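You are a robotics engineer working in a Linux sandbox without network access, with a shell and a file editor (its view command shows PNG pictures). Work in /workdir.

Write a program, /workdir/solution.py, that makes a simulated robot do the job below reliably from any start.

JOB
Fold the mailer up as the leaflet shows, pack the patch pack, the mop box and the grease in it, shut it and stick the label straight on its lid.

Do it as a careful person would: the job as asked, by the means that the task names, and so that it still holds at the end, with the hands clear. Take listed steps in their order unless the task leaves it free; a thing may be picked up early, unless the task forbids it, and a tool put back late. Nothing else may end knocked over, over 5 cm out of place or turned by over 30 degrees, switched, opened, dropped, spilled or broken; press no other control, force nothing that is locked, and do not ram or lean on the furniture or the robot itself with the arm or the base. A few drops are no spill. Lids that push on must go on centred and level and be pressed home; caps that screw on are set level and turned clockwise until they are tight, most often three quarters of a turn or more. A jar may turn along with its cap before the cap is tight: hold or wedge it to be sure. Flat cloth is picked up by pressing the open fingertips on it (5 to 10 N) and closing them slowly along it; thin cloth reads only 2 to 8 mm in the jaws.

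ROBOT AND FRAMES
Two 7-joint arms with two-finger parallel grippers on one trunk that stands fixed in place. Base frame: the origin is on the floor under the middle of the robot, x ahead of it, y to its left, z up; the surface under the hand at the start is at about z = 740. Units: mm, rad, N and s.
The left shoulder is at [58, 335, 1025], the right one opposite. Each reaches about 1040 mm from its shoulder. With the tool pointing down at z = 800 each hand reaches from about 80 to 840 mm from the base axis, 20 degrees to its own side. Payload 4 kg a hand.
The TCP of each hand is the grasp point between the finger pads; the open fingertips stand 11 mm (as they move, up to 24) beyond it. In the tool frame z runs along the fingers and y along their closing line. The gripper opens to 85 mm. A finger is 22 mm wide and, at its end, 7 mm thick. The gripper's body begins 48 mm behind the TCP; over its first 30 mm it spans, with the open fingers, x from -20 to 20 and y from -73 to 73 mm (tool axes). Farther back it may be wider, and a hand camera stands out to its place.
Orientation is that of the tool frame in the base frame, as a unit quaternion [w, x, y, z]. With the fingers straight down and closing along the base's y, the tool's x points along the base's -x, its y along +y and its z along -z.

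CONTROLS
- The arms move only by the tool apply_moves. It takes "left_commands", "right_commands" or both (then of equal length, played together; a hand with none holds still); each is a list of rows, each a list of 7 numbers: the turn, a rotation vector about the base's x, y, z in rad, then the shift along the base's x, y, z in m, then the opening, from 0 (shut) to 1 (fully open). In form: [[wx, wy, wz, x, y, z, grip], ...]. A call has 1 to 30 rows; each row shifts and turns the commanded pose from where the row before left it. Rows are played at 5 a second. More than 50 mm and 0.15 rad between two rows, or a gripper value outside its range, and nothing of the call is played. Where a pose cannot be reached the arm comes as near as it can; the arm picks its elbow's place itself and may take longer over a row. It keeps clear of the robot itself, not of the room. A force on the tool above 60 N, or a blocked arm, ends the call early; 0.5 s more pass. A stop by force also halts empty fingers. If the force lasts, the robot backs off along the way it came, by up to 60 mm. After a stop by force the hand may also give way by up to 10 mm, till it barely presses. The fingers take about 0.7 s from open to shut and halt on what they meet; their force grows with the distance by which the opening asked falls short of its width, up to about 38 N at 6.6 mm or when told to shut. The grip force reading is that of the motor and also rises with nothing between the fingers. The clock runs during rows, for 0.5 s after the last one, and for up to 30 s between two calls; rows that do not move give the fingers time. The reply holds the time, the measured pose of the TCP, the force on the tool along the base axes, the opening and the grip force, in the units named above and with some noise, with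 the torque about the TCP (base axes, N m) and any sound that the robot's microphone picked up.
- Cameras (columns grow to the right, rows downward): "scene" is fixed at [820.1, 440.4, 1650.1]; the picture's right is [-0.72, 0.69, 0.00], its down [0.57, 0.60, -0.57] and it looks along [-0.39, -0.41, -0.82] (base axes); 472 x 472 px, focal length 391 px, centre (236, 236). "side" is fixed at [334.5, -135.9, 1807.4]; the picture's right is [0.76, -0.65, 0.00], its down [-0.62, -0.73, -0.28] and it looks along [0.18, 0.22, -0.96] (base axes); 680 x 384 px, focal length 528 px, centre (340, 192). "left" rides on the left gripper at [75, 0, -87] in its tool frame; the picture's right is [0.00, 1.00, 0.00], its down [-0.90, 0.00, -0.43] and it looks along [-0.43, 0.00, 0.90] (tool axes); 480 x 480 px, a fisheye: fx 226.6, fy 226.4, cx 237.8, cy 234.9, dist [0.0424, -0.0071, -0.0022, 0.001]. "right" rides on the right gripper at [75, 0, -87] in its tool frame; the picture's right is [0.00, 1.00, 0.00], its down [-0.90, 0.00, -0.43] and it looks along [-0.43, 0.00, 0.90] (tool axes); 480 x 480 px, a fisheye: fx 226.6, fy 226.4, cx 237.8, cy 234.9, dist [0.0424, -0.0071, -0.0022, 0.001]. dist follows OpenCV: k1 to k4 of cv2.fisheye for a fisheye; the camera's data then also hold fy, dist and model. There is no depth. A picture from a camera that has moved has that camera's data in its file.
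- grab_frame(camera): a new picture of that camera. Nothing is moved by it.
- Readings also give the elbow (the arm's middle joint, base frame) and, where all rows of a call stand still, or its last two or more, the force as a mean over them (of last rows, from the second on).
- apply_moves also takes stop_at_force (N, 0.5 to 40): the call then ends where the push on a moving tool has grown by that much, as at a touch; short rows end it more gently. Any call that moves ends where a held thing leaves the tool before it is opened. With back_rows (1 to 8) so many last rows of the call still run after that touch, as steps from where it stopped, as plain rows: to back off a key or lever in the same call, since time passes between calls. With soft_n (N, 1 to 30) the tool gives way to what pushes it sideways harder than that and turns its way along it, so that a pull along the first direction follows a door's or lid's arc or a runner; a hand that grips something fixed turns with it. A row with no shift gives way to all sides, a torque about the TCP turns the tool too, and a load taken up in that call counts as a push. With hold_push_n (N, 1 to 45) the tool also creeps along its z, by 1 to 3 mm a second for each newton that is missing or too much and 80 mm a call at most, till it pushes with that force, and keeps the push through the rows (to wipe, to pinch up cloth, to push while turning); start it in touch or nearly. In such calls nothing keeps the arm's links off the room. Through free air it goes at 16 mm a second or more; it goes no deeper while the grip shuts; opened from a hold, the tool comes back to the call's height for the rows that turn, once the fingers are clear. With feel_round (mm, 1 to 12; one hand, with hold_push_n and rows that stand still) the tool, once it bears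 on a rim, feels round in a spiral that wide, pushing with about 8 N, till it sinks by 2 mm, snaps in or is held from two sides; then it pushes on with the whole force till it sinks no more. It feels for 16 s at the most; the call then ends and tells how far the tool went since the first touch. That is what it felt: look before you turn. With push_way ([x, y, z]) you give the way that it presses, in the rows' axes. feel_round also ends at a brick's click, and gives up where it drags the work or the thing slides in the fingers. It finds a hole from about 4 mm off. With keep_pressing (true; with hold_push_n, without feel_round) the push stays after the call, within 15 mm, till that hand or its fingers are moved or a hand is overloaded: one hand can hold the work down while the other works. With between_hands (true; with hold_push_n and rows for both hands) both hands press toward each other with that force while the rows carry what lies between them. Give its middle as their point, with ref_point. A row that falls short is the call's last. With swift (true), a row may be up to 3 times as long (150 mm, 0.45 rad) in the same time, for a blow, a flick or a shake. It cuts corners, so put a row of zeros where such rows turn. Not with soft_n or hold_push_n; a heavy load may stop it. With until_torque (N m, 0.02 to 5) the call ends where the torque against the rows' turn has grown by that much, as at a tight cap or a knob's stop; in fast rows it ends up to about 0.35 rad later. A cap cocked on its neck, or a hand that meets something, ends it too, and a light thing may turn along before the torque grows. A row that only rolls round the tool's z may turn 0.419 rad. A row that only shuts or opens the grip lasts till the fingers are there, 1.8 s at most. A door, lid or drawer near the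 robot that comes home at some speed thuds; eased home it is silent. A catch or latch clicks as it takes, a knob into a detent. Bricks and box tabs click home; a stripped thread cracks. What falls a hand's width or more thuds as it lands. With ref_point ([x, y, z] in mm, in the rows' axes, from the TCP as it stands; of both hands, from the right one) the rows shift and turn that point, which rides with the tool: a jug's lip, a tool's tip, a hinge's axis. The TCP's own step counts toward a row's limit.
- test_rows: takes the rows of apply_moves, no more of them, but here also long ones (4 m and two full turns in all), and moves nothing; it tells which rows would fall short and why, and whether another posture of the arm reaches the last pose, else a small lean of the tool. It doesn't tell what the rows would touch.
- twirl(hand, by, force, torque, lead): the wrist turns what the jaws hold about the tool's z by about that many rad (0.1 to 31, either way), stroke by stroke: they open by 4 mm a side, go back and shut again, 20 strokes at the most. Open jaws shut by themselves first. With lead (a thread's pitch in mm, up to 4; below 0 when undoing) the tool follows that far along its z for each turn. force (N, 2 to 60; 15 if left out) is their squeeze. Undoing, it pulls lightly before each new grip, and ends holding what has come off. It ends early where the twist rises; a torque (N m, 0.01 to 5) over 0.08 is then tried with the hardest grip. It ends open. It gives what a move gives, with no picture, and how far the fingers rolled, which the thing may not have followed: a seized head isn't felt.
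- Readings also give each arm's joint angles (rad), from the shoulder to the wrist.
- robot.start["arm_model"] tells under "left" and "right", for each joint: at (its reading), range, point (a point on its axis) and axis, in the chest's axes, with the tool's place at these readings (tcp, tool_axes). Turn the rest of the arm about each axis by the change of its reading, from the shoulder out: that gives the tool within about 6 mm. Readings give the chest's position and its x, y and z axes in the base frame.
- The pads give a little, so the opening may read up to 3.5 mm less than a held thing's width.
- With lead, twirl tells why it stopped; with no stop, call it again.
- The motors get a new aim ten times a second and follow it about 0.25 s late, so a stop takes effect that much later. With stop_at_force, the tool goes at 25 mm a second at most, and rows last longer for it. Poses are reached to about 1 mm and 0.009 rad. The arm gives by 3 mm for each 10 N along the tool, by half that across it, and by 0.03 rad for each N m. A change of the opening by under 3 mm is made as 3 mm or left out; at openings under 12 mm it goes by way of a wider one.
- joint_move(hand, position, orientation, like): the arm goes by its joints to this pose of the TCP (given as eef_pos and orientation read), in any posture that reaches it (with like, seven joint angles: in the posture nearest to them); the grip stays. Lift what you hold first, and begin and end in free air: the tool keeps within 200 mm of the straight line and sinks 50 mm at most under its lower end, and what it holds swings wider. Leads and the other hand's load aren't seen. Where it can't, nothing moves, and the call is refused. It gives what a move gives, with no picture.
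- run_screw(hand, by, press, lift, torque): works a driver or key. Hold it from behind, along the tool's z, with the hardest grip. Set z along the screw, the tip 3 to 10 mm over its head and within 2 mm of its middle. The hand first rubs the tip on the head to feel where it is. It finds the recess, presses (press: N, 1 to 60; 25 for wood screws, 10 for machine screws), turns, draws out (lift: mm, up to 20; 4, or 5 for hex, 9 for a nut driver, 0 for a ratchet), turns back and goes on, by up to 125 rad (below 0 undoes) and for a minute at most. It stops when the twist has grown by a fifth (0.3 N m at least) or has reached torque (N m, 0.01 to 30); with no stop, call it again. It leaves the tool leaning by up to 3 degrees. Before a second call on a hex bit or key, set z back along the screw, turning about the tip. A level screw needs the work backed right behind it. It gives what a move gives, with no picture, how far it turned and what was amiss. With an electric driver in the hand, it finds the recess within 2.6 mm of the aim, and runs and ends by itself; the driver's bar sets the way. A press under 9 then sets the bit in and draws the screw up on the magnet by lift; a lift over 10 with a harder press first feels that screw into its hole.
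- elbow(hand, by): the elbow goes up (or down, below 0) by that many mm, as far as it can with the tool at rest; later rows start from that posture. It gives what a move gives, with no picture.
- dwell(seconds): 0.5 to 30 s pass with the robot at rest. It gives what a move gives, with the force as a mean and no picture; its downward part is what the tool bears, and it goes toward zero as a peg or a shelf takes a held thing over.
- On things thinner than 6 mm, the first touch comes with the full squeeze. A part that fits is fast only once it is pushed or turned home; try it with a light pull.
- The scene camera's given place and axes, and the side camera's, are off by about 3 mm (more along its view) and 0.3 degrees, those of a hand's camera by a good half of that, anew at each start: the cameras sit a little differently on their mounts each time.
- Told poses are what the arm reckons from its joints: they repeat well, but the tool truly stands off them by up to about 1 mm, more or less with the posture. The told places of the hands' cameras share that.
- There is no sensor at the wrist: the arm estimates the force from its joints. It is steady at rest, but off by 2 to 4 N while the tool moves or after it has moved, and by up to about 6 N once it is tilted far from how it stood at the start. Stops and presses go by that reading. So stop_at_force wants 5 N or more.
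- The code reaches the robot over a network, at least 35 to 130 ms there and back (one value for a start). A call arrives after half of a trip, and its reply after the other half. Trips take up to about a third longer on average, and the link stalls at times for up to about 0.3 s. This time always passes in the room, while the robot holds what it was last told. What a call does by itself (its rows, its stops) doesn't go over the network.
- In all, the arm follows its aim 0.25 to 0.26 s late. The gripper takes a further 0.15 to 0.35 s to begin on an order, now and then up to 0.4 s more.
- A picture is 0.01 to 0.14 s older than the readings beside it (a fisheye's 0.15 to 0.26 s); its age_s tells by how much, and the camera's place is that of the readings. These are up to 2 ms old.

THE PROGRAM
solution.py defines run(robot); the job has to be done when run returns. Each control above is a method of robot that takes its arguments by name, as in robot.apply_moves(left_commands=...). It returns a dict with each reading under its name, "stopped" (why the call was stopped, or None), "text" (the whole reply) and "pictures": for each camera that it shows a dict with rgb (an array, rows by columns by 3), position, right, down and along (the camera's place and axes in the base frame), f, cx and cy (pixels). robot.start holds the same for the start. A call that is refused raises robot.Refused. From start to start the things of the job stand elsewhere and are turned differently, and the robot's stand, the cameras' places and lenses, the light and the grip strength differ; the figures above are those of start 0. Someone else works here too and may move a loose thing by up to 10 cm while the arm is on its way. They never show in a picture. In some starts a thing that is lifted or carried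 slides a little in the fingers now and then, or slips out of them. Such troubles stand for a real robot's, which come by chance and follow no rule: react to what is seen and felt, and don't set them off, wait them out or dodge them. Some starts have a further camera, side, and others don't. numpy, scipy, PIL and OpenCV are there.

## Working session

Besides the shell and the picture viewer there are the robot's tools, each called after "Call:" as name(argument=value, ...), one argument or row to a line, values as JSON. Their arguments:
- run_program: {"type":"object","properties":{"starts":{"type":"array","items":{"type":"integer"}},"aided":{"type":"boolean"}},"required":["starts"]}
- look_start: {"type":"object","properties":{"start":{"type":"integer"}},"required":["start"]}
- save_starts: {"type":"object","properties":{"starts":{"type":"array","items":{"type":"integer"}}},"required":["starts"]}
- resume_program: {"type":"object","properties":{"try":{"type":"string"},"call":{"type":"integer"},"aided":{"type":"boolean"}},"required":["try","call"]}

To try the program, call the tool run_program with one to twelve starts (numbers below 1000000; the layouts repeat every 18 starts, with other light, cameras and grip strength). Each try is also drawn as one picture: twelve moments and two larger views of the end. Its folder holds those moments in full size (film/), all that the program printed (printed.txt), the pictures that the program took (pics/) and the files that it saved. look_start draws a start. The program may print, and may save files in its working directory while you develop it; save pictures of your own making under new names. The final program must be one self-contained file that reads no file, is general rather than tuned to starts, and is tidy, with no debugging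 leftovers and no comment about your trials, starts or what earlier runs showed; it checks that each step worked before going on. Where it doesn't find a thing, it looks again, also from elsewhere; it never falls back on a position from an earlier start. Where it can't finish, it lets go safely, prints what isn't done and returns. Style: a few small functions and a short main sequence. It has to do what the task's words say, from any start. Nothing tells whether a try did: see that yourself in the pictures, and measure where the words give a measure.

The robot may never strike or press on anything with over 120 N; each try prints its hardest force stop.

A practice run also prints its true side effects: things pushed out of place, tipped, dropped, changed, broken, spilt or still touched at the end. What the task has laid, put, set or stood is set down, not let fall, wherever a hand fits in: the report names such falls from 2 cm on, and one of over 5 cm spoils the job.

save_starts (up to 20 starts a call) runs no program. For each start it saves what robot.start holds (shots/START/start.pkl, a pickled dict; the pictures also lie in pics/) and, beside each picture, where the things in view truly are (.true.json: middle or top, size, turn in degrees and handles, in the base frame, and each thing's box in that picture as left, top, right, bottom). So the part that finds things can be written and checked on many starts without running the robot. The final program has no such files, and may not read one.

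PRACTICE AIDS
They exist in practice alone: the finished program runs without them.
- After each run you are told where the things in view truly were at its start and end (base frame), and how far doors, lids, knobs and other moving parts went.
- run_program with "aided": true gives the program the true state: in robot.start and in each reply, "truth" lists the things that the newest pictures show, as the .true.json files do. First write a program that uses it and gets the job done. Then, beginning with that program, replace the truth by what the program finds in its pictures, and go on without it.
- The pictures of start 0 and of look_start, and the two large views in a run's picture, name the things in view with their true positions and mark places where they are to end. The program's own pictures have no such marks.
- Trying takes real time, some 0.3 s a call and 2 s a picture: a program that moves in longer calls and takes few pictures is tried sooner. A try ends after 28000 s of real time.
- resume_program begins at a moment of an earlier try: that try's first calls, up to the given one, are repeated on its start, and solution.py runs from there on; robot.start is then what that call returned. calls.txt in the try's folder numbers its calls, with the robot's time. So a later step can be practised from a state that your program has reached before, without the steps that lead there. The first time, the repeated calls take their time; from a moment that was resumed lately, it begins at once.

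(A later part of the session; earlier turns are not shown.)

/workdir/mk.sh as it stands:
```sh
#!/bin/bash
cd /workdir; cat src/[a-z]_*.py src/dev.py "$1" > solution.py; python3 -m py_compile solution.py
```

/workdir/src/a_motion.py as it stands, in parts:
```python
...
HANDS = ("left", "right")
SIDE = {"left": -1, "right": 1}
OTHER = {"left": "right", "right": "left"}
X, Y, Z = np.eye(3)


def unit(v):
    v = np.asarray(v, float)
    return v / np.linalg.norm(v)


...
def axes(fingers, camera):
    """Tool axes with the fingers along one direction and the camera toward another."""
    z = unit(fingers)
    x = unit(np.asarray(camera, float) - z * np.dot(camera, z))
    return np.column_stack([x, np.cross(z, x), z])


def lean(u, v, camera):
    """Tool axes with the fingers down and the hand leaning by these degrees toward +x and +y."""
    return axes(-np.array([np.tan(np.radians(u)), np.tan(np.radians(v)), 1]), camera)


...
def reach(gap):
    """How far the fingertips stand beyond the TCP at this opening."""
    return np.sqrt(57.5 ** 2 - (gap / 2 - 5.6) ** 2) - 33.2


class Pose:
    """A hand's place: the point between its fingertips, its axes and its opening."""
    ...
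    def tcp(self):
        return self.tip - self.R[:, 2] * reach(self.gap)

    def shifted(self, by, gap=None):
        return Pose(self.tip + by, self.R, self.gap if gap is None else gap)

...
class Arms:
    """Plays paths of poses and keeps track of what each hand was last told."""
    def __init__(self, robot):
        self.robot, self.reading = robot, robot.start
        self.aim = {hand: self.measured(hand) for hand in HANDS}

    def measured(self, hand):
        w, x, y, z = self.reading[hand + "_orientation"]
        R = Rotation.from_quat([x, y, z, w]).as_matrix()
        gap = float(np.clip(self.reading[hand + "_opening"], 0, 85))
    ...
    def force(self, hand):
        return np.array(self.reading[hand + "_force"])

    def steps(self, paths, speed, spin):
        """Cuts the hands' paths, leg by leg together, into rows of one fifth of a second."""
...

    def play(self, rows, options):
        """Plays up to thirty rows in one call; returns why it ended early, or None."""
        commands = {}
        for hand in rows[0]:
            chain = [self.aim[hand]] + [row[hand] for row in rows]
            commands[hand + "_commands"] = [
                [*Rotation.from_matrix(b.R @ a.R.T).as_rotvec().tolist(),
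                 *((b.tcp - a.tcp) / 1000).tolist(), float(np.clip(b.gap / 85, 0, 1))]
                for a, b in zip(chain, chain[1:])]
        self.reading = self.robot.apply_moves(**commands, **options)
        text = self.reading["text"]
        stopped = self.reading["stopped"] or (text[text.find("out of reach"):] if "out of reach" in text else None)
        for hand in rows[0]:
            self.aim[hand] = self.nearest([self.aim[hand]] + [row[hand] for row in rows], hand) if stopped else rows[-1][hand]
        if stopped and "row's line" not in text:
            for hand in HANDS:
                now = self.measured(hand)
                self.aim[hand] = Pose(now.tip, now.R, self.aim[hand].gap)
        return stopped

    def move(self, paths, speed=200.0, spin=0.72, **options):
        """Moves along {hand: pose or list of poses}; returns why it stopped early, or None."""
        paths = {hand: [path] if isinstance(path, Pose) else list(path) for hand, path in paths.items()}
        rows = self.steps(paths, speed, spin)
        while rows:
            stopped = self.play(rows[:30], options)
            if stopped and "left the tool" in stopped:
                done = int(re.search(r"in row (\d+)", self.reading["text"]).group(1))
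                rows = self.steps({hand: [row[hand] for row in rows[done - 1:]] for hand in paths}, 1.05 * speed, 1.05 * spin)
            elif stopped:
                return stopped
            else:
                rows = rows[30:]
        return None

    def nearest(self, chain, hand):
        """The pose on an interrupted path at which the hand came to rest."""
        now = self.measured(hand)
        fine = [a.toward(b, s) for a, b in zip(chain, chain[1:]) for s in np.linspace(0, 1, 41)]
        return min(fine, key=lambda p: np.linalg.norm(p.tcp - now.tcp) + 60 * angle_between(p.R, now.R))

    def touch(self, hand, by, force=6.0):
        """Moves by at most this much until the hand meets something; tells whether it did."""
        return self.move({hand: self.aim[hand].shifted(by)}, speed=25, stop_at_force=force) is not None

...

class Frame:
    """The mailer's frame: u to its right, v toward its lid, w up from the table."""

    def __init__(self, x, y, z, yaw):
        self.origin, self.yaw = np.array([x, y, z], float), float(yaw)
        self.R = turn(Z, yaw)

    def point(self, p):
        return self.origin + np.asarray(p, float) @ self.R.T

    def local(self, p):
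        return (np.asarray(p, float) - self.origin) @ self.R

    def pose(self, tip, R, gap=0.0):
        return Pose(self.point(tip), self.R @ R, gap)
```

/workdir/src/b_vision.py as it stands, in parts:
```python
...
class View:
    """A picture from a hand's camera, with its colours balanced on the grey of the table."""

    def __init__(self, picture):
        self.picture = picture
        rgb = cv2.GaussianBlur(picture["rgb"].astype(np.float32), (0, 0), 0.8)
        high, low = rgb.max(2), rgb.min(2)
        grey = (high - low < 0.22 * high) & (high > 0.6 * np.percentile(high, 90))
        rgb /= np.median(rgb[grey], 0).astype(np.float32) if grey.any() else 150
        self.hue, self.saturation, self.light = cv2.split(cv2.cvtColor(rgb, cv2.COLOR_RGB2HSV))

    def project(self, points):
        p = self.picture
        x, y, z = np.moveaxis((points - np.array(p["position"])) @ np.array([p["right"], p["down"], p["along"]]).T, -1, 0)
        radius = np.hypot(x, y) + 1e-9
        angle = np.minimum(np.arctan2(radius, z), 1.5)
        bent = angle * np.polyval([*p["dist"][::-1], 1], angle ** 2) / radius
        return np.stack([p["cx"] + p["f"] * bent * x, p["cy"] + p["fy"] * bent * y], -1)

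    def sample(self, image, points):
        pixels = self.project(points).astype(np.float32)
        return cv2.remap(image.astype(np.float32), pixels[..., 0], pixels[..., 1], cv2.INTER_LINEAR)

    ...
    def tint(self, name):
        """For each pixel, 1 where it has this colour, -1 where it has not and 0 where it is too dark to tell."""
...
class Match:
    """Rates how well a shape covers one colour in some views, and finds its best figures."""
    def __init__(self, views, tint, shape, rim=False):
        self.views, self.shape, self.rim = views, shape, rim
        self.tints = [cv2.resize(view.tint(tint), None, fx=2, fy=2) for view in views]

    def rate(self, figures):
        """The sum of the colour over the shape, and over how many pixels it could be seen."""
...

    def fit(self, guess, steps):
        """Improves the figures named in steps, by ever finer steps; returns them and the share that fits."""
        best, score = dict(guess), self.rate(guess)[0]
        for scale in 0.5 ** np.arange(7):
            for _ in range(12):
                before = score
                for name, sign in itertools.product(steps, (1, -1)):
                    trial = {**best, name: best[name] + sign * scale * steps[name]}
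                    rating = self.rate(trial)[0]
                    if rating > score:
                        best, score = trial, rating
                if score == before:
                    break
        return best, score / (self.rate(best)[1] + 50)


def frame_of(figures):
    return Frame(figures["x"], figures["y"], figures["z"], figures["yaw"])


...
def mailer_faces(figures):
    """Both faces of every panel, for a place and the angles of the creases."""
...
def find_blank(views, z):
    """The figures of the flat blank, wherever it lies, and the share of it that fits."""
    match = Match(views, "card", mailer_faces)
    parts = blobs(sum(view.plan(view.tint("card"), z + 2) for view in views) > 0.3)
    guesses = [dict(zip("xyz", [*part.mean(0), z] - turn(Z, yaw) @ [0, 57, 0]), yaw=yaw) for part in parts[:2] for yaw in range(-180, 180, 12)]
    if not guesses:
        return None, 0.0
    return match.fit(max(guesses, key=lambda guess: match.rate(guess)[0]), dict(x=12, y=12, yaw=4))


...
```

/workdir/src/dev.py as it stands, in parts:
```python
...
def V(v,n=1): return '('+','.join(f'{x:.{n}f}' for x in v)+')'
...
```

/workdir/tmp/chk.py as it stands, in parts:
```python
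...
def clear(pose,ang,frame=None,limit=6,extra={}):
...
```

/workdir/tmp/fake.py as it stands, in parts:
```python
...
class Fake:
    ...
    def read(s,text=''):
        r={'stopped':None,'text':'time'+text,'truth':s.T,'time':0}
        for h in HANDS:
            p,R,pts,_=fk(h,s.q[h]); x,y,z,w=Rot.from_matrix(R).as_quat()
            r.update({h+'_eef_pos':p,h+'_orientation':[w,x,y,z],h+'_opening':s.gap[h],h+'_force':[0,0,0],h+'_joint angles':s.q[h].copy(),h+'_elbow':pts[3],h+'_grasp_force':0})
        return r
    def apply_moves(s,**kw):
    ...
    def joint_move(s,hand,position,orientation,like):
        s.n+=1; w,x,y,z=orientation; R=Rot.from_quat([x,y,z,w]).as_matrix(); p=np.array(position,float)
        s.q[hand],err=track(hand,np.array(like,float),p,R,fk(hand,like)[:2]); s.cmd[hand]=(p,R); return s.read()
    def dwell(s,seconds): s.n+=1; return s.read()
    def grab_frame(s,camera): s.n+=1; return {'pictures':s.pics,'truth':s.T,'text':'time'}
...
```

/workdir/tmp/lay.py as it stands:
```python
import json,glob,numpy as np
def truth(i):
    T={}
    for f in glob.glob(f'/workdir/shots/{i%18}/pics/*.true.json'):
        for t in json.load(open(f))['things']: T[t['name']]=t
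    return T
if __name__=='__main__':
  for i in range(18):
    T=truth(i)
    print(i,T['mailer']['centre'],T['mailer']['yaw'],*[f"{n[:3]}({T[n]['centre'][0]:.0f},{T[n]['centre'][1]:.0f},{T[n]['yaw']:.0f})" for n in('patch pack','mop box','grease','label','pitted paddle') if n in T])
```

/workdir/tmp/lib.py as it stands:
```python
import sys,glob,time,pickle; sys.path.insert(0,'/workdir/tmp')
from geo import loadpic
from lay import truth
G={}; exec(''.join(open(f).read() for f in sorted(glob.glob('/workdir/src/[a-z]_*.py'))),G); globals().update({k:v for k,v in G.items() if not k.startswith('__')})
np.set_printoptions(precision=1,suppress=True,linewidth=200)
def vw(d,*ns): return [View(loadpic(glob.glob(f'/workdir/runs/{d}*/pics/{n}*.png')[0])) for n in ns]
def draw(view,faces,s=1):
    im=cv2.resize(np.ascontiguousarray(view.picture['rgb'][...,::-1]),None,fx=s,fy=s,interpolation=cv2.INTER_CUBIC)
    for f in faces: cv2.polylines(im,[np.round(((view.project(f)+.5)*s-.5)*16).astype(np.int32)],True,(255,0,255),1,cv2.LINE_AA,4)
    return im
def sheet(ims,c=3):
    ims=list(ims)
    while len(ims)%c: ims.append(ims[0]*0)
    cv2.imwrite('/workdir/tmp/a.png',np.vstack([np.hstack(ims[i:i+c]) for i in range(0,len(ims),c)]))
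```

View /workdir/tmp/a.png

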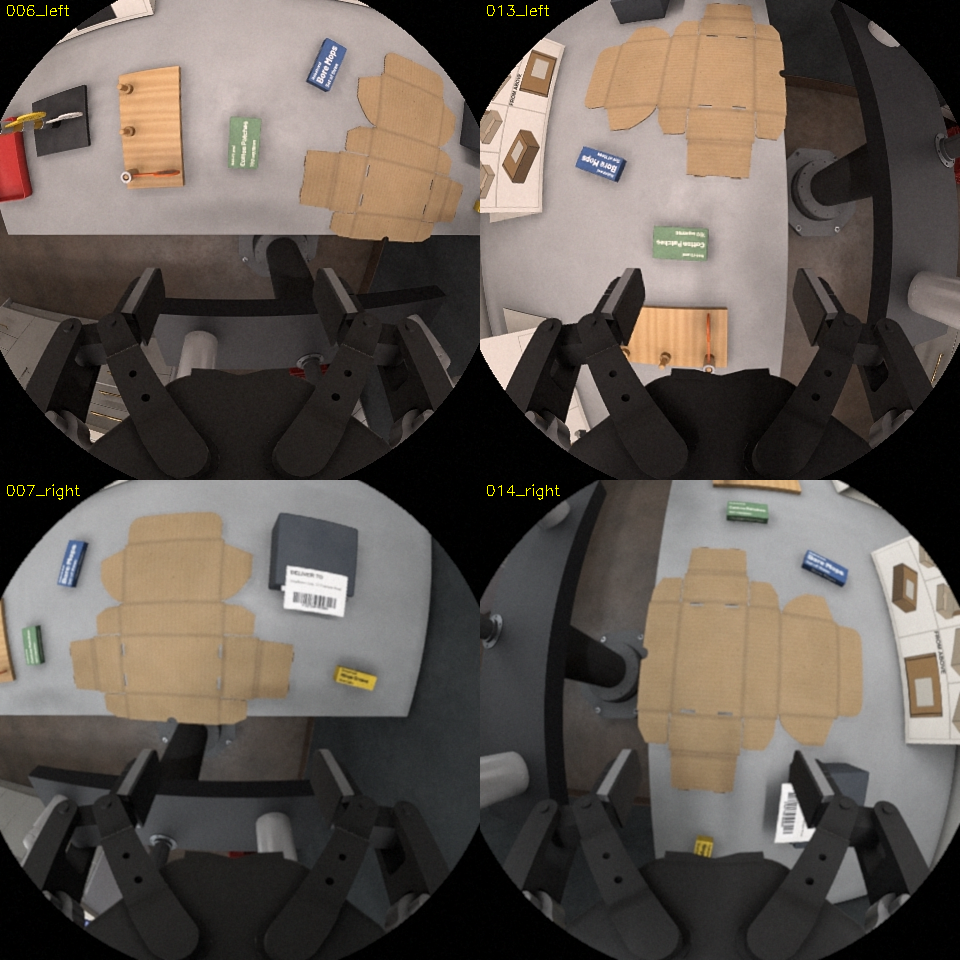

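```bash
cd /workdir && for r in 023 024 025 026; do echo == $r; grep -E '^\[|===' runs/${r}_start7/printed.txt | cut -c1-135 | head -14; done
```

```text
== 023
[9] rocked: M(0,31,48) 1 t55 | F=7 B=55 rO=1 |l (10,113,8) d(-0,5,-4) f(0,0,20) |r (49,-40,143) d(-1,-5,6) f(3,-10,9)
[10] let go: M(0,10,22) 1 t21 | F=1 B=20 rO=1 |l (10,113,8) d(0,5,-4) f(0,0,18) |r (50,-141,86) d(0,-1,0) f(1,-1,-0)
[17] propped: M(0,7,7) 1 t5 | F=16 B=20 lO=2 rO=1 |l (-0,45,10) d(-0,1,-2) f(-1,-8,28) |r (46,-98,6) d(0,-1,-1) f(1,-5,-5)
[21] front over: M(1,3,1) 1 t0 | F=136 B=19 lFE=-4 rFE=-4 |l (1,40,8) d(1,3,-4) f(-1,-5,27) |r (44,-22,35) d(-1,0,4) f(2,-6,4)
[24] front done: M(2,6,20) 1 t19 | F=80 B=19 lFE=-1 rFE=-1 |l (-0,37,93) d(0,0,0) f(-1,-2,-2) |r (44,-86,166) d(-1,0,-0) f(1,-3,-2)
[35] back at 88: M(-1,-2,1) 0 t0 | F=80 B=80 lid=7 lW=22 rFE=-1 |l (-117,69,122) d(1,-0,1) f(-1,2,-1) |r (-1,-3,9) d(-1,2,-4) f(8,-6,29
[37] back let go: M(-1,-2,1) 0 t0 | F=80 B=38 lFE=-1 lW=9 rFE=-1 |l (-180,168,48) d(0,-0,1) f(-0,0,-1) |r (-1,-3,9) d(-1,2,-4) f(8,-5,2
[47] back at 138: M(0,-1,8) 0 t3 | lFE=-1 lW=34 rFE=-1 rBE=-1 rO=2 rT=1 rI=1 |l (-119,-24,92) d(-1,0,1) f(-2,1,0) |r (195,1,7) d(-0,1,-
[49] back let go: M(0,-1,2) 0 t0 | lW=18 rFE=-1 rBE=-1 |l (-180,130,98) d(-0,-0,1) f(-1,-1,-2) |r (195,1,7) d(-0,1,-4) f(4,-4,30)
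[56] walls: M(0,-1,2) 0 t0 | F=80 lid=1 lFE=-1 lW=18 |l (-142,-22,240) d(0,0,-0) f(1,-1,-2) |r (317,2,240) d(-0,0,0) f(1,-0,-2)
[61] gripped: M(-1,1,2) 0 t0 | F=87 B=67 lid=1 lFE=-1 lW=17 rFE=-1 |l (-45,-57,25) d(0,0,0) f(1,0,-2) |r (317,3,240) d(-0,0,0) f(3,1,-1
[63] carried: M(0,0,2) 0 t0 | F=87 B=66 lid=1 lFE=-1 lW=17 rFE=-1 |l (-44,-58,25) d(1,0,-1) f(1,-2,-1) |r (230,-30,170) d(-0,0,0) f(1,-
[67] flap right -1 over: M(0,1,1) 0 t0 | F=87 B=66 lFE=-1 rFE=150 rBE=-1 |l (-44,-57,25) d(1,1,4) f(-1,-3,5) |r (68,-29,26) d(0,-0,-0) 
[69] flap right -1 rest: M(0,1,1) 0 t0 | F=87 B=66 lFE=-1 rFE=86 rBE=-1 |l (-44,-57,25) d(1,1,4) f(-1,-3,5) |r (175,-24,46) d(-0,-0,-0)
== 024
=== stage 1 from call 27
[36] back at 90: M(-2,-2,1) 0 t0 | F=80 B=78 lid=20 lW=27 rFE=-1 |l (-69,69,122) d(-4,3,0) f(-5,6,-1) |r (-4,-6,9) d(-4,-1,-4) f(11,-10
[38] back let go: M(-2,-2,1) 0 t0 | F=80 B=38 lid=6 lFE=-1 lW=13 rFE=-1 |l (-221,152,74) d(1,-2,1) f(2,-0,-2) |r (-4,-4,9) d(-4,1,-4) f
[48] back at 140: M(2,-5,2) 2 t0 | lid=1 lFE=-1 lBE=-2 lW=12 rFE=-1 rBE=-2 |l (-65,-28,88) d(0,-0,0) f(-2,1,-1) |r (195,2,6) d(-0,2,-4)
[50] back let go: M(2,-5,2) 2 t0 | lBE=-1 lW=12 rFE=-1 rBE=-1 |l (-186,102,112) d(-0,-1,-1) f(-1,-1,-2) |r (195,2,6) d(-0,2,-4) f(4,-5,
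[57] walls: M(2,-5,2) 2 t0 | lid=-8 lFE=-1 lBE=-1 lW=12 |l (-141,-22,239) d(0,0,-1) f(-1,-0,-2) |r (319,1,240) d(0,-0,-0) f(-0,0,-2)
=== stage 2 from call 57
[66] flap right -1 over: M(-1,2,1) 0 t0 | F=87 B=72 lFE=-1 rFE=150 rBE=-1 |l (-44,-57,25) d(1,1,4) f(-0,-2,7) |r (68,-29,26) d(0,-0,-0)
[68] flap right -1 rest: M(-1,2,1) 0 t0 | F=87 B=72 lFE=-1 rFE=86 rBE=-1 |l (-44,-57,25) d(1,1,4) f(-1,-2,7) |r (176,-24,46) d(0,-0,-0)
[72] flap right 1 over: M(-1,2,1) 0 t0 | F=87 B=72 lFE=-1 rFE=86 rBE=139 |l (-44,-57,25) d(1,1,4) f(-0,-2,7) |r (68,31,26) d(0,-0,0) f(
[74] flap right 1 rest: M(-1,2,1) 0 t0 | F=87 lFE=-1 rFE=69 rBE=79 |l (-44,-57,25) d(1,1,4) f(-0,-2,7) |r (176,27,46) d(0,-0,0) f(2,-0,
=== stage 3 from call 80
[89] flap left -1 over: M(0,1,1) 0 t0 | F=87 lFE=149 lBE=-1 rFE=69 rBE=79 |l (-68,-29,26) d(-0,-0,-0) f(0,0,-2) |r (44,-57,25) d(-1,1,4
[91] flap left -1 rest: M(0,1,1) 0 t0 | F=87 lFE=86 lBE=-1 rFE=69 rBE=79 |l (-175,-24,46) d(0,0,-0) f(-0,-1,-0) |r (44,-57,25) d(-1,1,4
== 025
=== stage 1 from call 27
[36] back at 84: M(0,-2,1) 0 t0 | F=80 B=76 lid=7 lFE=-1 lW=11 |l (-115,80,120) d(1,0,1) f(1,4,-3) |r (-31,-2,8) d(-1,2,-4) f(8,-5,26)
[38] back let go: M(0,-2,1) 0 t0 | F=80 B=36 lid=1 lFE=-1 lW=1 rFE=-1 |l (-175,160,64) d(1,0,1) f(-1,-1,-3) |r (-31,-2,8) d(-1,2,-4) f(
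[48] back at 140: M(-1,-0,2) 0 t0 | F=80 lid=6 lFE=-1 lW=10 rFE=-1 rBE=-1 |l (-50,-29,87) d(-0,-0,0) f(0,-1,0) |r (194,2,4) d(-1,2,-4) 
[50] back let go: M(-1,-0,2) 0 t0 | lBE=-1 lW=10 rFE=-1 rBE=-1 |l (-176,106,111) d(-0,0,-0) f(0,-0,-1) |r (194,2,4) d(-1,2,-4) f(6,-6,3
[57] walls: M(-1,-1,2) 0 t0 | lid=1 lFE=-1 lBE=-1 lW=10 |l (-144,-22,239) d(-1,0,-1) f(2,-1,-2) |r (316,1,240) d(-0,-0,-0) f(1,1,-3)
=== stage 2 from call 57
[66] flap right 1 over: M(0,1,1) 0 t0 | F=87 B=71 lid=1 lFE=-1 rFE=-1 rBE=145 |l (-18,-57,24) d(-0,0,4) f(-2,-4,9) |r (65,36,30) d(1,-0
[68] flap right 1 rest: M(0,1,1) 0 t0 | F=87 B=71 lFE=-1 rFE=-1 rBE=83 |l (-18,-57,24) d(-0,0,4) f(-2,-4,8) |r (182,25,49) d(-1,-1,-1) 
[71] flap right -1 over: M(0,2,1) 1 t0 | F=87 B=71 lFE=-1 rFE=154 rBE=83 |l (-18,-57,24) d(0,1,4) f(-2,-4,8) |r (67,-30,36) d(0,-0,0) f
[73] flap right -1 rest: M(0,2,1) 1 t0 | F=87 B=71 lFE=-1 rFE=89 rBE=83 |l (-18,-57,24) d(0,1,4) f(-2,-4,8) |r (182,-23,56) d(0,-1,0) f
=== stage 3 from call 79
[88] flap left 1 over: M(-1,1,1) 0 t0 | F=87 B=69 lFE=-1 lBE=146 lW=10 rFE=89 rBE=83 |l (-65,36,30) d(-0,-0,0) f(-1,-0,0) |r (18,-57,24
[90] flap left 1 rest: M(-1,1,1) 0 t0 | F=87 lFE=-1 lBE=84 lW=10 rFE=89 rBE=83 |l (-184,26,49) d(-1,-0,-1) f(-1,-1,-1) |r (18,-57,24) d
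== 026
=== stage 1 from call 27
[37] back at 84: M(0,-2,1) 0 t0 | F=80 B=77 lid=7 lFE=-1 lW=11 |l (-116,79,121) d(0,-0,1) f(-1,3,-1) |r (-31,-1,8) d(-1,3,-4) f(9,-5,28
[39] back let go: M(0,-2,1) 0 t0 | F=80 B=36 lid=1 lFE=-1 lW=1 rFE=-1 |l (-175,159,63) d(1,-1,0) f(-1,-2,-4) |r (-31,-1,8) d(-1,3,-4) f
[50] back at 156: M(-1,-1,1) 0 t0 | F=80 B=147 lid=1 lBE=-25 lW=10 rBE=-25 |l (-39,17,35) d(1,2,5) f(1,4,7) |r (195,2,4) d(-0,2,-4) f(4
[52] back let go: M(-1,-1,2) 0 t0 | lBE=-11 lW=10 rFE=-1 rBE=-11 |l (-176,87,119) d(-0,-1,1) f(1,-0,-0) |r (195,2,4) d(-0,2,-4) f(4,-7,
[59] walls: M(-1,-1,2) 0 t0 | lid=1 lFE=-1 lBE=-11 lW=10 |l (-143,-23,240) d(0,-0,-0) f(0,-0,-2) |r (316,1,240) d(-0,-0,0) f(0,-0,-3)
=== stage 2 from call 59
[68] flap right 1 over: M(0,1,1) 0 t0 | F=87 B=77 lid=1 lFE=-1 rFE=-1 rBE=150 |l (-18,-58,25) d(-0,-0,5) f(-3,-4,9) |r (65,35,30) d(1,-
[70] flap right 1 rest: M(0,1,1) 0 t0 | F=87 B=77 lFE=-1 rFE=-1 rBE=85 |l (-18,-58,25) d(-0,0,5) f(-3,-4,9) |r (182,26,49) d(-1,0,-1) f
[73] flap right -1 over: M(-1,2,2) 0 t0 | F=87 B=77 lFE=-1 rFE=153 rBE=85 |l (-18,-57,25) d(0,1,5) f(-2,-4,8) |r (68,-30,36) d(1,-0,0) 
[75] flap right -1 rest: M(-1,2,1) 0 t0 | F=87 B=77 lFE=-1 rFE=88 rBE=85 |l (-18,-57,25) d(-0,1,5) f(-3,-4,8) |r (182,-23,56) d(0,-0,0)
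=== stage 3 from call 81
[90] flap left 1 over: M(-1,1,1) 0 t0 | F=87 B=76 lFE=-1 lBE=151 lW=10 rFE=88 rBE=85 |l (-64,36,30) d(0,-1,-0) f(0,-2,-0) |r (16,-57,24
[92] flap left 1 rest: M(-1,1,1) 0 t0 | F=87 lFE=-1 lBE=86 lW=10 rFE=88 rBE=85 |l (-182,26,49) d(1,0,-1) f(-1,0,-1) |r (16,-57,24) d(-2
```

```bash
cd /workdir && grep -n "rock_blank(A" -B2 -A3 runs/023_start7/solution.py | cut -c1-200; for r in 020 021 022; do ls -d runs/$r*; grep -hE '^\[' runs/${r}_*/printed.txt | cut -c1-135 | head -5; done
```

```text
422-    home('left'); A.go_home('right',True)
423-    box=locate()
424:    rock_blank(A,box); fold_front(A,locate()); home(); fold_back(A,locate()); home(); note('walls','left right')
425-    work=Frame(545,65,740,-90)
426-    for hand in ('right','left'):
427-        box=locate(); take_wall(A,box,OTHER[hand]); note('gripped',hand)
runs/020_start9
[4] start: M(0,0,2) 0 t0 |  |l (-40,-135,10) d(-0,0,0) f(2,0,1) |r (-10,109,8) d(-0,1,-4) f(4,-2,19)
[5] push: M(-0,5,2) 0 t0 |  |l (-41,-121,0) d(-1,-6,1) f(-1,-12,6) |r (-10,112,7) d(-0,4,-4) f(3,-1,17)
[6] top: M(-1,26,44) 0 t48 | F=11 B=48 lO=1 |l (-41,-52,135) d(-1,-6,5) f(-6,-13,14) |r (-11,114,8) d(-1,6,-4) f(3,2,19)
[7] rel: M(-1,10,18) 0 t17 | F=1 B=17 lO=2 |l (-40,-140,74) d(-0,0,0) f(0,1,1)
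[10] freed: M(-1,10,18) 0 t17 | F=1 B=17 lO=1 |l (-46,-98,7) d(-0,-0,-0) f(-0,0,0) |r (-10,108,42) d(0,0,0) f(-1,1,-2)
runs/021_start9
[4] start: M(0,0,2) 0 t0 |  |l (-40,-135,10) d(-0,-0,0) f(2,1,1) |r (-10,109,8) d(-0,1,-4) f(3,-3,19)
[5] push: M(-0,5,2) 0 t0 |  |l (-41,-120,0) d(-1,-6,1) f(-0,-11,6) |r (-11,111,8) d(-1,3,-4) f(2,-0,17)
[6] top: M(-1,27,44) 0 t48 | F=10 B=48 lO=1 |l (-41,-53,134) d(-1,-6,4) f(-4,-12,14) |r (-11,113,8) d(-1,5,-4) f(2,2,20)
[7] rel: M(-1,10,18) 0 t17 | F=1 B=17 lO=2 |l (-40,-140,74) d(-0,-1,-0) f(0,0,2)
[10] freed: M(-1,10,18) 0 t17 | F=1 B=17 lO=1 |l (-46,-98,7) d(0,0,0) f(-0,0,1) |r (-8,108,44) d(0,0,0) f(0,2,-2)
runs/022_start9
[4] start: M(0,0,2) 0 t0 |  |l (-41,-135,10) d(-1,-0,0) f(0,-1,0) |r (-10,109,8) d(-0,1,-4) f(4,-1,19)
[5] push: M(-1,5,2) 0 t0 |  |l (-41,-120,0) d(-1,-6,1) f(-1,-10,7) |r (-11,112,8) d(-1,4,-4) f(3,1,18)
[6] top: M(-1,26,44) 0 t48 | F=11 B=48 lO=1 |l (-41,-52,134) d(-1,-6,4) f(-4,-13,13) |r (-11,113,8) d(-1,5,-4) f(2,2,19)
[7] rel: M(-1,10,18) 0 t17 | F=1 B=17 lO=2 |l (-40,-140,74) d(-0,-0,-0) f(-0,-0,1)
[10] freed: M(-1,10,18) 0 t17 | F=1 B=17 lO=1 |l (-45,-98,7) d(0,0,0) f(1,0,-1) |r (-10,108,42) d(0,0,0) f(0,2,-1)
```

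```bash
cd /workdir && cp -r src tmp/src_old && python3 - <<'E'
import re
p='src/a_motion.py'; s=open(p).read()
s=s.replace('''X, Y, Z = np.eye(3)

''','''X, Y, Z = np.eye(3)


class Trouble(Exception):
    """A step did not go as planned."""

''',1)
s=s.replace('''        self.aim = {hand: self.measured(hand) for hand in HANDS}

    def measured''','''        self.aim = {hand: self.measured(hand) for hand in HANDS}
        self.camera_shift = {hand: np.zeros(3) for hand in HANDS}
        self.laden = None

    def measured''',1)
a=s.index('    def play(self'); b=s.index('    def nearest(')
s=s[:a]+'''    def play(self, rows, options):
        """Plays up to thirty rows in one call; returns why it ended early, or None."""
        commands = {}
        for hand in rows[0]:
            chain = [self.aim[hand]] + [row[hand] for row in rows]
            commands[hand + "_commands"] = [
                [*Rotation.from_matrix(b.R @ a.R.T).as_rotvec().tolist(),
                 *((b.tcp - a.tcp) / 1000).tolist(), float(np.clip(b.gap / 85, 0, 1))]
                for a, b in zip(chain, chain[1:])]
        self.reading = self.robot.apply_moves(**commands, **options)
        short = re.search("out of reach.*", self.reading["text"])
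        stopped = self.reading["stopped"] or (short and short.group())
        for hand in rows[0]:
            self.aim[hand] = self.nearest([self.aim[hand]] + [row[hand] for row in rows], hand) if stopped else rows[-1][hand]
        if stopped and "row's line" not in stopped:
            for hand in HANDS:
                self.settle(hand)
        return stopped

    def move(self, paths, speed=200.0, spin=0.72, **options):
        """Moves along {hand: pose or list of poses}; tells whether a touch that was asked for ended it."""
        rows = self.steps({hand: [path] if isinstance(path, Pose) else path for hand, path in paths.items()}, speed, spin)
        while rows:
            stopped = self.play(rows[:30], options)
            if not stopped:
                rows = rows[30:]
            elif "row's line" in stopped:
                return True
            elif "left the tool" in stopped and not self.laden:
                done = int(re.search(r"in row (\\d+)", stopped).group(1))
                rows = self.steps({hand: [row[hand] for row in rows[done - 1:]] for hand in paths}, 1.05 * speed, 1.05 * spin)
            else:
                raise Trouble(stopped)
        return False

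    def settle(self, hand):
        """Takes a hand's place anew from the readings."""
        now = self.measured(hand)
        self.aim[hand] = Pose(now.tip, now.R, self.aim[hand].gap)

'''+s[b:]
a=s.index('    def touch(self'); b=s.index('class Frame')
s=s[:a]+'''    def touch(self, hand, pose):
        """Moves slowly toward a pose until the hand meets something; returns how far short of it that was."""
        self.move({hand: pose}, speed=25, stop_at_force=7)
        return np.linalg.norm(self.measured(hand).tip - pose.tip)

    def grip(self, hand, gap):
        """Opens or shuts the fingers where they are; returns the opening that they came to."""
        self.move({hand: [self.aim[hand].shifted(0, gap)] * 4})
        self.wait()
        return self.reading[hand + "_opening"]

    def press(self, hand, force):
        """Presses down from where the hand is and keeps the push until the hand is moved."""
        self.play([{hand: self.aim[hand]}] * 8, dict(hold_push_n=force, push_way=[0, 0, -1], keep_pressing=True))

    def release(self, hand, height):
        """Lifts a pressing hand."""
        self.move({hand: self.aim[hand].shifted(height * Z)})
        self.settle(hand)

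    def go_home(self, *hands, upright=False):
        """Takes hands, by their joints, to high places before their shoulders with the elbows up."""
        like = [-0.1, 0.3, -0.4, 1.5, 0.1, 1.3, -0.3] if upright else [0.33, 0.42, 0.6, 1.7, -0.7, 1.3, 2.1]
        for hand in hands:
            s = SIDE[hand]
            R = axes(-Z, X) if upright else lean(0, -25 * s, s * Y)
            home = Pose([500, -230 * s, 1040 if upright else 980], R, self.aim[hand].gap)
            if not np.allclose(home.tip, self.aim[hand].tip, atol=1):
                x, y, z, w = Rotation.from_matrix(R).as_quat()
                self.reading = self.robot.joint_move(hand=hand, position=home.tcp.tolist(), orientation=[w, x, y, z], like=like)
                self.aim[hand] = home
                if self.reading["stopped"]:
                    self.settle(hand)
                    raise Trouble(self.reading["stopped"])

    def wait(self, seconds=0.5):
        self.reading = self.robot.dwell(seconds=seconds)

    def look(self, *hands):
        """The views of these hands' cameras, once they are at rest."""
        self.wait()
        return [View(self.robot.grab_frame(camera=hand)["pictures"][hand], self.camera_shift[hand]) for hand in hands]

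    def let_go(self):
        """Sets down what is carried, opens the fingers a little and lifts both hands clear."""
        hand, self.laden = self.laden, None
        if hand and self.measured(hand).gap > 10:
            self.touch(hand, self.aim[hand].shifted(-80 * Z))
        for hand in HANDS:
            self.settle(hand)
            if self.aim[hand].tip[2] < 975:
                self.grip(hand, min(85, self.measured(hand).gap + 10))
                back = self.aim[hand].shifted(-50 * self.aim[hand].R[:, 2])
                self.move({hand: [back, back.shifted(max(0, 900 - back.tip[2]) * Z)]}, speed=80)


'''+s[b:]
open(p,'w').write(s)

p='src/b_vision.py'; s=open(p).read()
s=s.replace('''    def __init__(self, picture):
        self.picture = picture
''','''    def __init__(self, picture, shift):
        self.picture, self.shift = picture, shift
        self.axes = np.array([picture["right"], picture["down"], picture["along"]]).T
''',1)
s=s.replace('''np.moveaxis((points - np.array(p["position"])) @ np.array([p["right"], p["down"], p["along"]]).T, -1, 0)''','''np.moveaxis((points - np.array(p["position"])) @ self.axes - self.shift, -1, 0)''',1)
s=s.replace('''    if not guesses:
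        return None, 0.0
    return match.fit(max(guesses, key=lambda guess: match.rate(guess)[0]), dict(x=12, y=12, yaw=4))
''','''    figures, share = match.fit(match.best(guesses), dict(x=12, y=12, yaw=4)) if guesses else (None, 0)
    return figures if share > 0.85 else None


def camera_shifts(views, blank):
    """How far each hand's camera sits off its told place, from where the views (left and right by turns) show the blank."""
    rows, offsets = [np.diag([0, 0] + [0.3] * 6)], [np.zeros(8)]
    for index, view in enumerate(views):
        figures, share = Match([view], "card", mailer_faces).fit(blank, dict(x=3, y=3, yaw=0.5))
        points = np.vstack(mailer_faces(figures))
        seen = view.sample(view.tint("card"), 0.97 * points[None] + 0.03 * points.mean(0))[0] > 0.5
        if share > 0.85 and seen.mean() > 0.4:
            rays = points[seen] - view.picture["position"]
            row = np.eye(2, 8)
            row[:, 2 + index % 2 * 3:][:, :3] = np.c_[-np.eye(2), (rays[:, :2] / rays[:, 2:]).mean(0)] @ view.axes
            rows.append(row)
            offsets.append((frame_of(figures).point([0, 57, 0]) - frame_of(blank).point([0, 57, 0]))[:2])
    return np.linalg.lstsq(np.vstack(rows), np.concatenate(offsets), rcond=None)[0][2:].reshape(2, 3)
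''',1)
s=s.replace('''"""The figures of the flat blank, wherever it lies, and the share of it that fits."""''','''"""The figures of the flat blank, wherever it lies, or None."""''')
s=s.replace('''    def fit(self, guess, steps):''','''    def best(self, guesses):
        return max(guesses, key=lambda guess: self.rate(guess)[0])

    def fit(self, guess, steps):''',1)
open(p,'w').write(s)

p='tmp/lib.py'; s=open(p).read()
s=s.replace("*.png')[0])) for n in ns]","*.png')[0]),np.zeros(3)) for n in ns]")
open(p,'w').write(s)
E
cat > tmp/s1.py <<'E'
def main(S):
    A=Arms(S); V_=[View(S.start['pictures'][h],A.camera_shift[h]) for h in HANDS]
    for up in (False,True):
        A.go_home(*HANDS,upright=up); V_+=A.look(*HANDS)
    b=frame_of(find_blank(V_,740)); h='left' if b.origin[1]>0 else 'right'
    p=b.point([0,20,0])
    A.move({h:[Pose(p+120*Z,axes(-Z,X)),Pose(p+13*Z,axes(-Z,X))]})
    for _ in range(2):
        A.press(h,8); print('z',h,V(A.measured(h).tip-p),A.force(h),A.reading[h+'_opening'])
    A.release(h,100)
E
./mk.sh tmp/s1.py; echo ok
```

```text
ok
```

Call:
run_program(
  starts=[18,20,23,24,25,26,28,29,30,33,34,35],
)

```text
start 18: the program ran to its end; ended at 36 s after 14 calls; force stops 0; side effects: none; picture: runs/037_start18/film.png
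truly, at the start (base frame, mm): mailer middle [537.0, 48.0, 741.0], turned -53.0 degrees; patch pack middle [417.0, 319.0, 749.0], turned 112.0 degrees; mailer inside top [540.0, 50.0, 743.0], turned -53.0 degrees; mop box middle [633.0, 348.0, 748.0], turned 144.0 degrees; grease middle [414.0, -311.0, 750.0], turned -138.0 degrees; label middle [647.0, -322.0, 816.0], turned -62.0 degrees; mailer left inner wall middle [421.0, 201.0, 741.0], turned to 0.0 degrees (shut 90.0, open 0.0); mailer left back ear middle [532.0, 194.0, 741.0], turned to 0.0 degrees (shut 90.0, open 0.0); mailer left wall top middle [440.0, 175.0, 741.0], turned to 0.0 degrees (shut 90.0, open 0.0); mailer left outer wall middle [460.0, 150.0, 741.0], turned to -0.0 degrees (shut 90.0, open 0.0); mailer left lid wing middle [607.0, 237.0, 741.0], turned to 0.0 degrees (shut 90.0, open 0.0); pitted paddle middle [465.0, 475.0, 778.0], turned -90.0 degrees; mailer left front ear middle [397.0, 93.0, 741.0], turned to -0.0 degrees (shut 90.0, open 0.0); mailer right front ear middle [542.0, -98.0, 741.0], turned to -0.0 degrees (shut 90.0, open 0.0); wooden peg block middle [540.0, 480.0, 765.0], turned -90.0 degrees; mailer back wall middle [605.0, 100.0, 741.0], turned to -0.0 degrees (shut 90.0, open 0.0)
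truly, at the end (base frame, mm): mailer middle [537.0, 48.0, 742.0], turned -53.0 degrees; patch pack middle [417.0, 319.0, 749.0], turned 112.0 degrees; mailer inside top [540.0, 50.0, 743.0], turned -53.0 degrees; mop box middle [633.0, 348.0, 748.0], turned 144.0 degrees; grease middle [414.0, -311.0, 750.0], turned -138.0 degrees; label middle [647.0, -322.0, 816.0], turned -62.0 degrees; mailer back wall middle [605.0, 100.0, 742.0], turned to 0.0 degrees (shut 90.0, open 0.0); mailer front wall middle [469.0, -4.0, 742.0], turned to 0.0 degrees (shut 90.0, open 0.0); mailer left outer wall middle [460.0, 150.0, 742.0], turned to 0.0 degrees (shut 90.0, open 0.0); mailer right outer wall middle [614.0, -54.0, 742.0], turned to 0.0 degrees (shut 90.0, open 0.0); mailer left back ear middle [532.0, 194.0, 742.0], turned to 0.0 degrees (shut 90.0, open 0.0); mailer right back ear middle [676.0, 3.0, 742.0], turned to 0.0 degrees (shut 90.0, open 0.0); mailer lid middle [672.0, 150.0, 742.0], turned to -0.0 degrees (shut 90.0, open 0.0); mailer left front ear middle [397.0, 93.0, 742.0], turned to 0.0 degrees (shut 90.0, open 0.0); mailer right front ear middle [542.0, -98.0, 742.0], turned to 0.0 degrees (shut 90.0, open 0.0); mailer left wall top middle [440.0, 175.0, 742.0], turned to -0.0 degrees (shut 90.0, open 0.0)
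truly, parts that move: mailer left inner wall turns from 90 (shut) to 0 (open) degrees: 0 at the start, 0 to 0 on the way, 0 at the end; mailer left back ear turns from 90 (shut) to 0 (open) degrees: 0 at the start, 0 to 0 on the way, 0 at the end; mailer left wall top turns from 90 (shut) to 0 (open) degrees: 0 at the start, 0 to 0 on the way, -0 at the end; mailer left outer wall turns from 90 (shut) to 0 (open) degrees: -0 at the start, -0 to -0 on the way, 0 at the end; mailer left lid wing turns from 90 (shut) to 0 (open) degrees: 0 at the start, 0 to 0 on the way, 0 at the end; mailer left front ear turns from 90 (shut) to 0 (open) degrees: -0 at the start, -0 to -0 on the way, 0 at the end; mailer right front ear turns from 90 (shut) to 0 (open) degrees: -0 at the start, -0 to -0 on the way, 0 at the end; mailer back wall turns from 90 (shut) to 0 (open) degrees: -0 at the start, -0 to -0 on the way, 0 at the end
z left (-0.5,-0.0,2.7) [0.7 2.3 6.1] 0.0
z left (-0.5,-0.1,2.6) [0.1 2.7 8.1] 0.0

start 20: the program ran to its end; ended at 36 s after 14 calls; force stops 0; side effects: none; picture: runs/037_start20/film.png
truly, at the start (base frame, mm): mailer middle [513.0, 12.0, 741.0], turned -86.0 degrees; patch pack middle [447.0, 342.0, 749.0], turned -74.0 degrees; mailer inside top [517.0, 12.0, 743.0], turned -86.0 degrees; mop box middle [642.0, 299.0, 748.0], turned 56.0 degrees; grease middle [442.0, -358.0, 750.0], turned 132.0 degrees; label middle [603.0, -298.0, 816.0], turned -112.0 degrees; mailer right inner wall middle [525.0, -180.0, 741.0], turned to 0.0 degrees (shut 90.0, open 0.0); mailer right wall top middle [523.0, -148.0, 741.0], turned to 0.0 degrees (shut 90.0, open 0.0); mailer right outer wall middle [521.0, -116.0,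 741.0], turned to -0.0 degrees (shut 90.0, open 0.0); mailer left inner wall middle [501.0, 203.0, 742.0], turned to -0.0 degrees (shut 90.0, open 0.0); mailer left wall top middle [503.0, 171.0, 742.0], turned to -0.0 degrees (shut 90.0, open 0.0); mailer right front ear middle [436.0, -113.0, 741.0], turned to -0.0 degrees (shut 90.0, open 0.0); mailer left outer wall middle [505.0, 139.0, 741.0], turned to 0.0 degrees (shut 90.0, open 0.0); mailer right back ear middle [604.0, -103.0, 741.0], turned to 0.0 degrees (shut 90.0, open 0.0); mailer left back ear middle [589.0, 136.0, 742.0], turned to 0.0 degrees (shut 90.0, open 0.0); mailer left front ear middle [421.0, 126.0, 741.0], turned to -0.0 degrees (shut 90.0, open 0.0)
truly, at the end (base frame, mm): mailer middle [513.0, 11.0, 742.0], turned -86.0 degrees; patch pack middle [447.0, 342.0, 749.0], turned -74.0 degrees; mailer inside top [517.0, 12.0, 743.0], turned -86.0 degrees; mop box middle [642.0, 299.0, 748.0], turned 56.0 degrees; grease middle [442.0, -358.0, 750.0], turned 132.0 degrees; label middle [603.0, -298.0, 816.0], turned -112.0 degrees; mailer back wall middle [598.0, 17.0, 742.0], turned to 0.0 degrees (shut 90.0, open 0.0); mailer front wall middle [428.0, 6.0, 742.0], turned to 0.0 degrees (shut 90.0, open 0.0); mailer right outer wall middle [521.0, -116.0, 742.0], turned to 0.0 degrees (shut 90.0, open 0.0); mailer left outer wall middle [505.0, 139.0, 742.0], turned to 0.0 degrees (shut 90.0, open 0.0); mailer right back ear middle [604.0, -103.0, 742.0], turned to 0.0 degrees (shut 90.0, open 0.0); mailer left back ear middle [589.0, 136.0, 742.0], turned to 0.0 degrees (shut 90.0, open 0.0); mailer lid middle [682.0, 22.0, 742.0], turned to -0.0 degrees (shut 90.0, open 0.0); mailer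 right front ear middle [436.0, -113.0, 742.0], turned to 0.0 degrees (shut 90.0, open 0.0); mailer left front ear middle [421.0, 126.0, 742.0], turned to 0.0 degrees (shut 90.0, open 0.0); mailer right wall top middle [523.0, -148.0, 742.0], turned to -0.0 degrees (shut 90.0, open 0.0)
truly, parts that move: mailer right inner wall turns from 90 (shut) to 0 (open) degrees: 0 at the start, 0 to 0 on the way, 0 at the end; mailer right wall top turns from 90 (shut) to 0 (open) degrees: 0 at the start, 0 to 0 on the way, -0 at the end; mailer right outer wall turns from 90 (shut) to 0 (open) degrees: -0 at the start, -0 to -0 on the way, 0 at the end; mailer left inner wall turns from 90 (shut) to 0 (open) degrees: -0 at the start, -0 to -0 on the way, -0 at the end; mailer left wall top turns from 90 (shut) to 0 (open) degrees: -0 at the start, -0 to -0 on the way, -0 at the end; mailer right front ear turns from 90 (shut) to 0 (open) degrees: -0 at the start, -0 to -0 on the way, 0 at the end; mailer left outer wall turns from 90 (shut) to 0 (open) degrees: 0 at the start, 0 to 0 on the way, 0 at the end; mailer right back ear turns from 90 (shut) to 0 (open) degrees: 0 at the start, 0 to 0 on the way, 0 at the end
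z left (-0.7,-0.4,2.7) [-1.3  2.5  8.4] 0.0
z left (-0.7,-0.5,2.7) [-1.3  2.3  8.7] 0.0

start 23: the program ran to its end; ended at 35 s after 14 calls; force stops 0; side effects: none; picture: runs/037_start23/film.png
truly, at the start (base frame, mm): mailer middle [472.0, 7.0, 741.0], turned -90.0 degrees; patch pack middle [482.0, 299.0, 749.0], turned -138.0 degrees; mailer inside top [476.0, 7.0, 743.0], turned -90.0 degrees; mop box middle [617.0, 242.0, 748.0], turned 76.0 degrees; grease middle [625.0, -383.0, 750.0], turned -116.0 degrees; label middle [710.0, -419.0, 816.0], turned -76.0 degrees; mailer right inner wall middle [470.0, -184.0, 741.0], turned to 0.0 degrees (shut 90.0, open 0.0); mailer right wall top middle [471.0, -152.0, 741.0], turned to 0.0 degrees (shut 90.0, open 0.0); mailer right outer wall middle [471.0, -120.0, 741.0], turned to -0.0 degrees (shut 90.0, open 0.0); mailer right back ear middle [555.0, -113.0, 741.0], turned to 0.0 degrees (shut 90.0, open 0.0); mailer right front ear middle [387.0, -112.0, 741.0], turned to -0.0 degrees (shut 90.0, open 0.0); mailer left inner wall middle [473.0, 199.0, 741.0], turned to 0.0 degrees (shut 90.0, open 0.0); mailer left wall top middle [473.0, 167.0, 741.0], turned to 0.0 degrees (shut 90.0, open 0.0); mailer right lid wing middle [641.0, -102.0, 741.0], turned to 0.0 degrees (shut 90.0, open 0.0); mailer left outer wall middle [473.0, 135.0, 741.0], turned to -0.0 degrees (shut 90.0, open 0.0); mailer left back ear middle [557.0, 127.0, 741.0], turned to 0.0 degrees (shut 90.0, open 0.0)
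truly, at the end (base frame, mm): mailer middle [472.0, 7.0, 741.0], turned -90.0 degrees; patch pack middle [482.0, 299.0, 749.0], turned -138.0 degrees; mailer inside top [476.0, 7.0, 743.0], turned -90.0 degrees; mop box middle [617.0, 242.0, 748.0], turned 76.0 degrees; grease middle [625.0, -383.0, 750.0], turned -116.0 degrees; label middle [710.0, -419.0, 816.0], turned -76.0 degrees; mailer back wall middle [557.0, 7.0, 742.0], turned to 0.0 degrees (shut 90.0, open 0.0); mailer front wall middle [387.0, 8.0, 742.0], turned to 0.0 degrees (shut 90.0, open 0.0); mailer left outer wall middle [473.0, 135.0, 742.0], turned to 0.0 degrees (shut 90.0, open 0.0); mailer right outer wall middle [471.0, -120.0, 742.0], turned to 0.0 degrees (shut 90.0, open 0.0); mailer left back ear middle [557.0, 126.0, 742.0], turned to 0.0 degrees (shut 90.0, open 0.0); mailer right back ear middle [555.0, -113.0, 742.0], turned to 0.0 degrees (shut 90.0, open 0.0); mailer lid middle [641.0, 6.0, 742.0], turned to -0.0 degrees (shut 90.0, open 0.0); mailer left front ear middle [388.0, 128.0, 742.0], turned to 0.0 degrees (shut 90.0, open 0.0); mailer right front ear middle [387.0, -112.0, 742.0], turned to 0.0 degrees (shut 90.0, open 0.0); mailer left wall top middle [473.0, 167.0, 742.0], turned to -0.0 degrees (shut 90.0, open 0.0)
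truly, parts that move: mailer right inner wall turns from 90 (shut) to 0 (open) degrees: 0 at the start, 0 to 0 on the way, 0 at the end; mailer right wall top turns from 90 (shut) to 0 (open) degrees: 0 at the start, 0 to 0 on the way, -0 at the end; mailer right outer wall turns from 90 (shut) to 0 (open) degrees: -0 at the start, -0 to -0 on the way, 0 at the end; mailer right back ear turns from 90 (shut) to 0 (open) degrees: 0 at the start, 0 to 0 on the way, 0 at the end; mailer right front ear turns from 90 (shut) to 0 (open) degrees: -0 at the start, -0 to -0 on the way, 0 at the end; mailer left inner wall turns from 90 (shut) to 0 (open) degrees: 0 at the start, 0 to 0 on the way, 0 at the end; mailer left wall top turns from 90 (shut) to 0 (open) degrees: 0 at the start, 0 to 0 on the way, -0 at the end; mailer right lid wing turns from 90 (shut) to 0 (open) degrees: 0 at the start, 0 to 0 on the way, 0 at the end
z left (-0.2,-0.2,2.8) [-2.8  1.2  7.8] 0.0
z left (-0.2,-0.3,2.8) [-3.3  1.7  9.5] 0.0

start 24: the program ran to its end; ended at 36 s after 14 calls; force stops 0; side effects: none; picture: runs/037_start24/film.png
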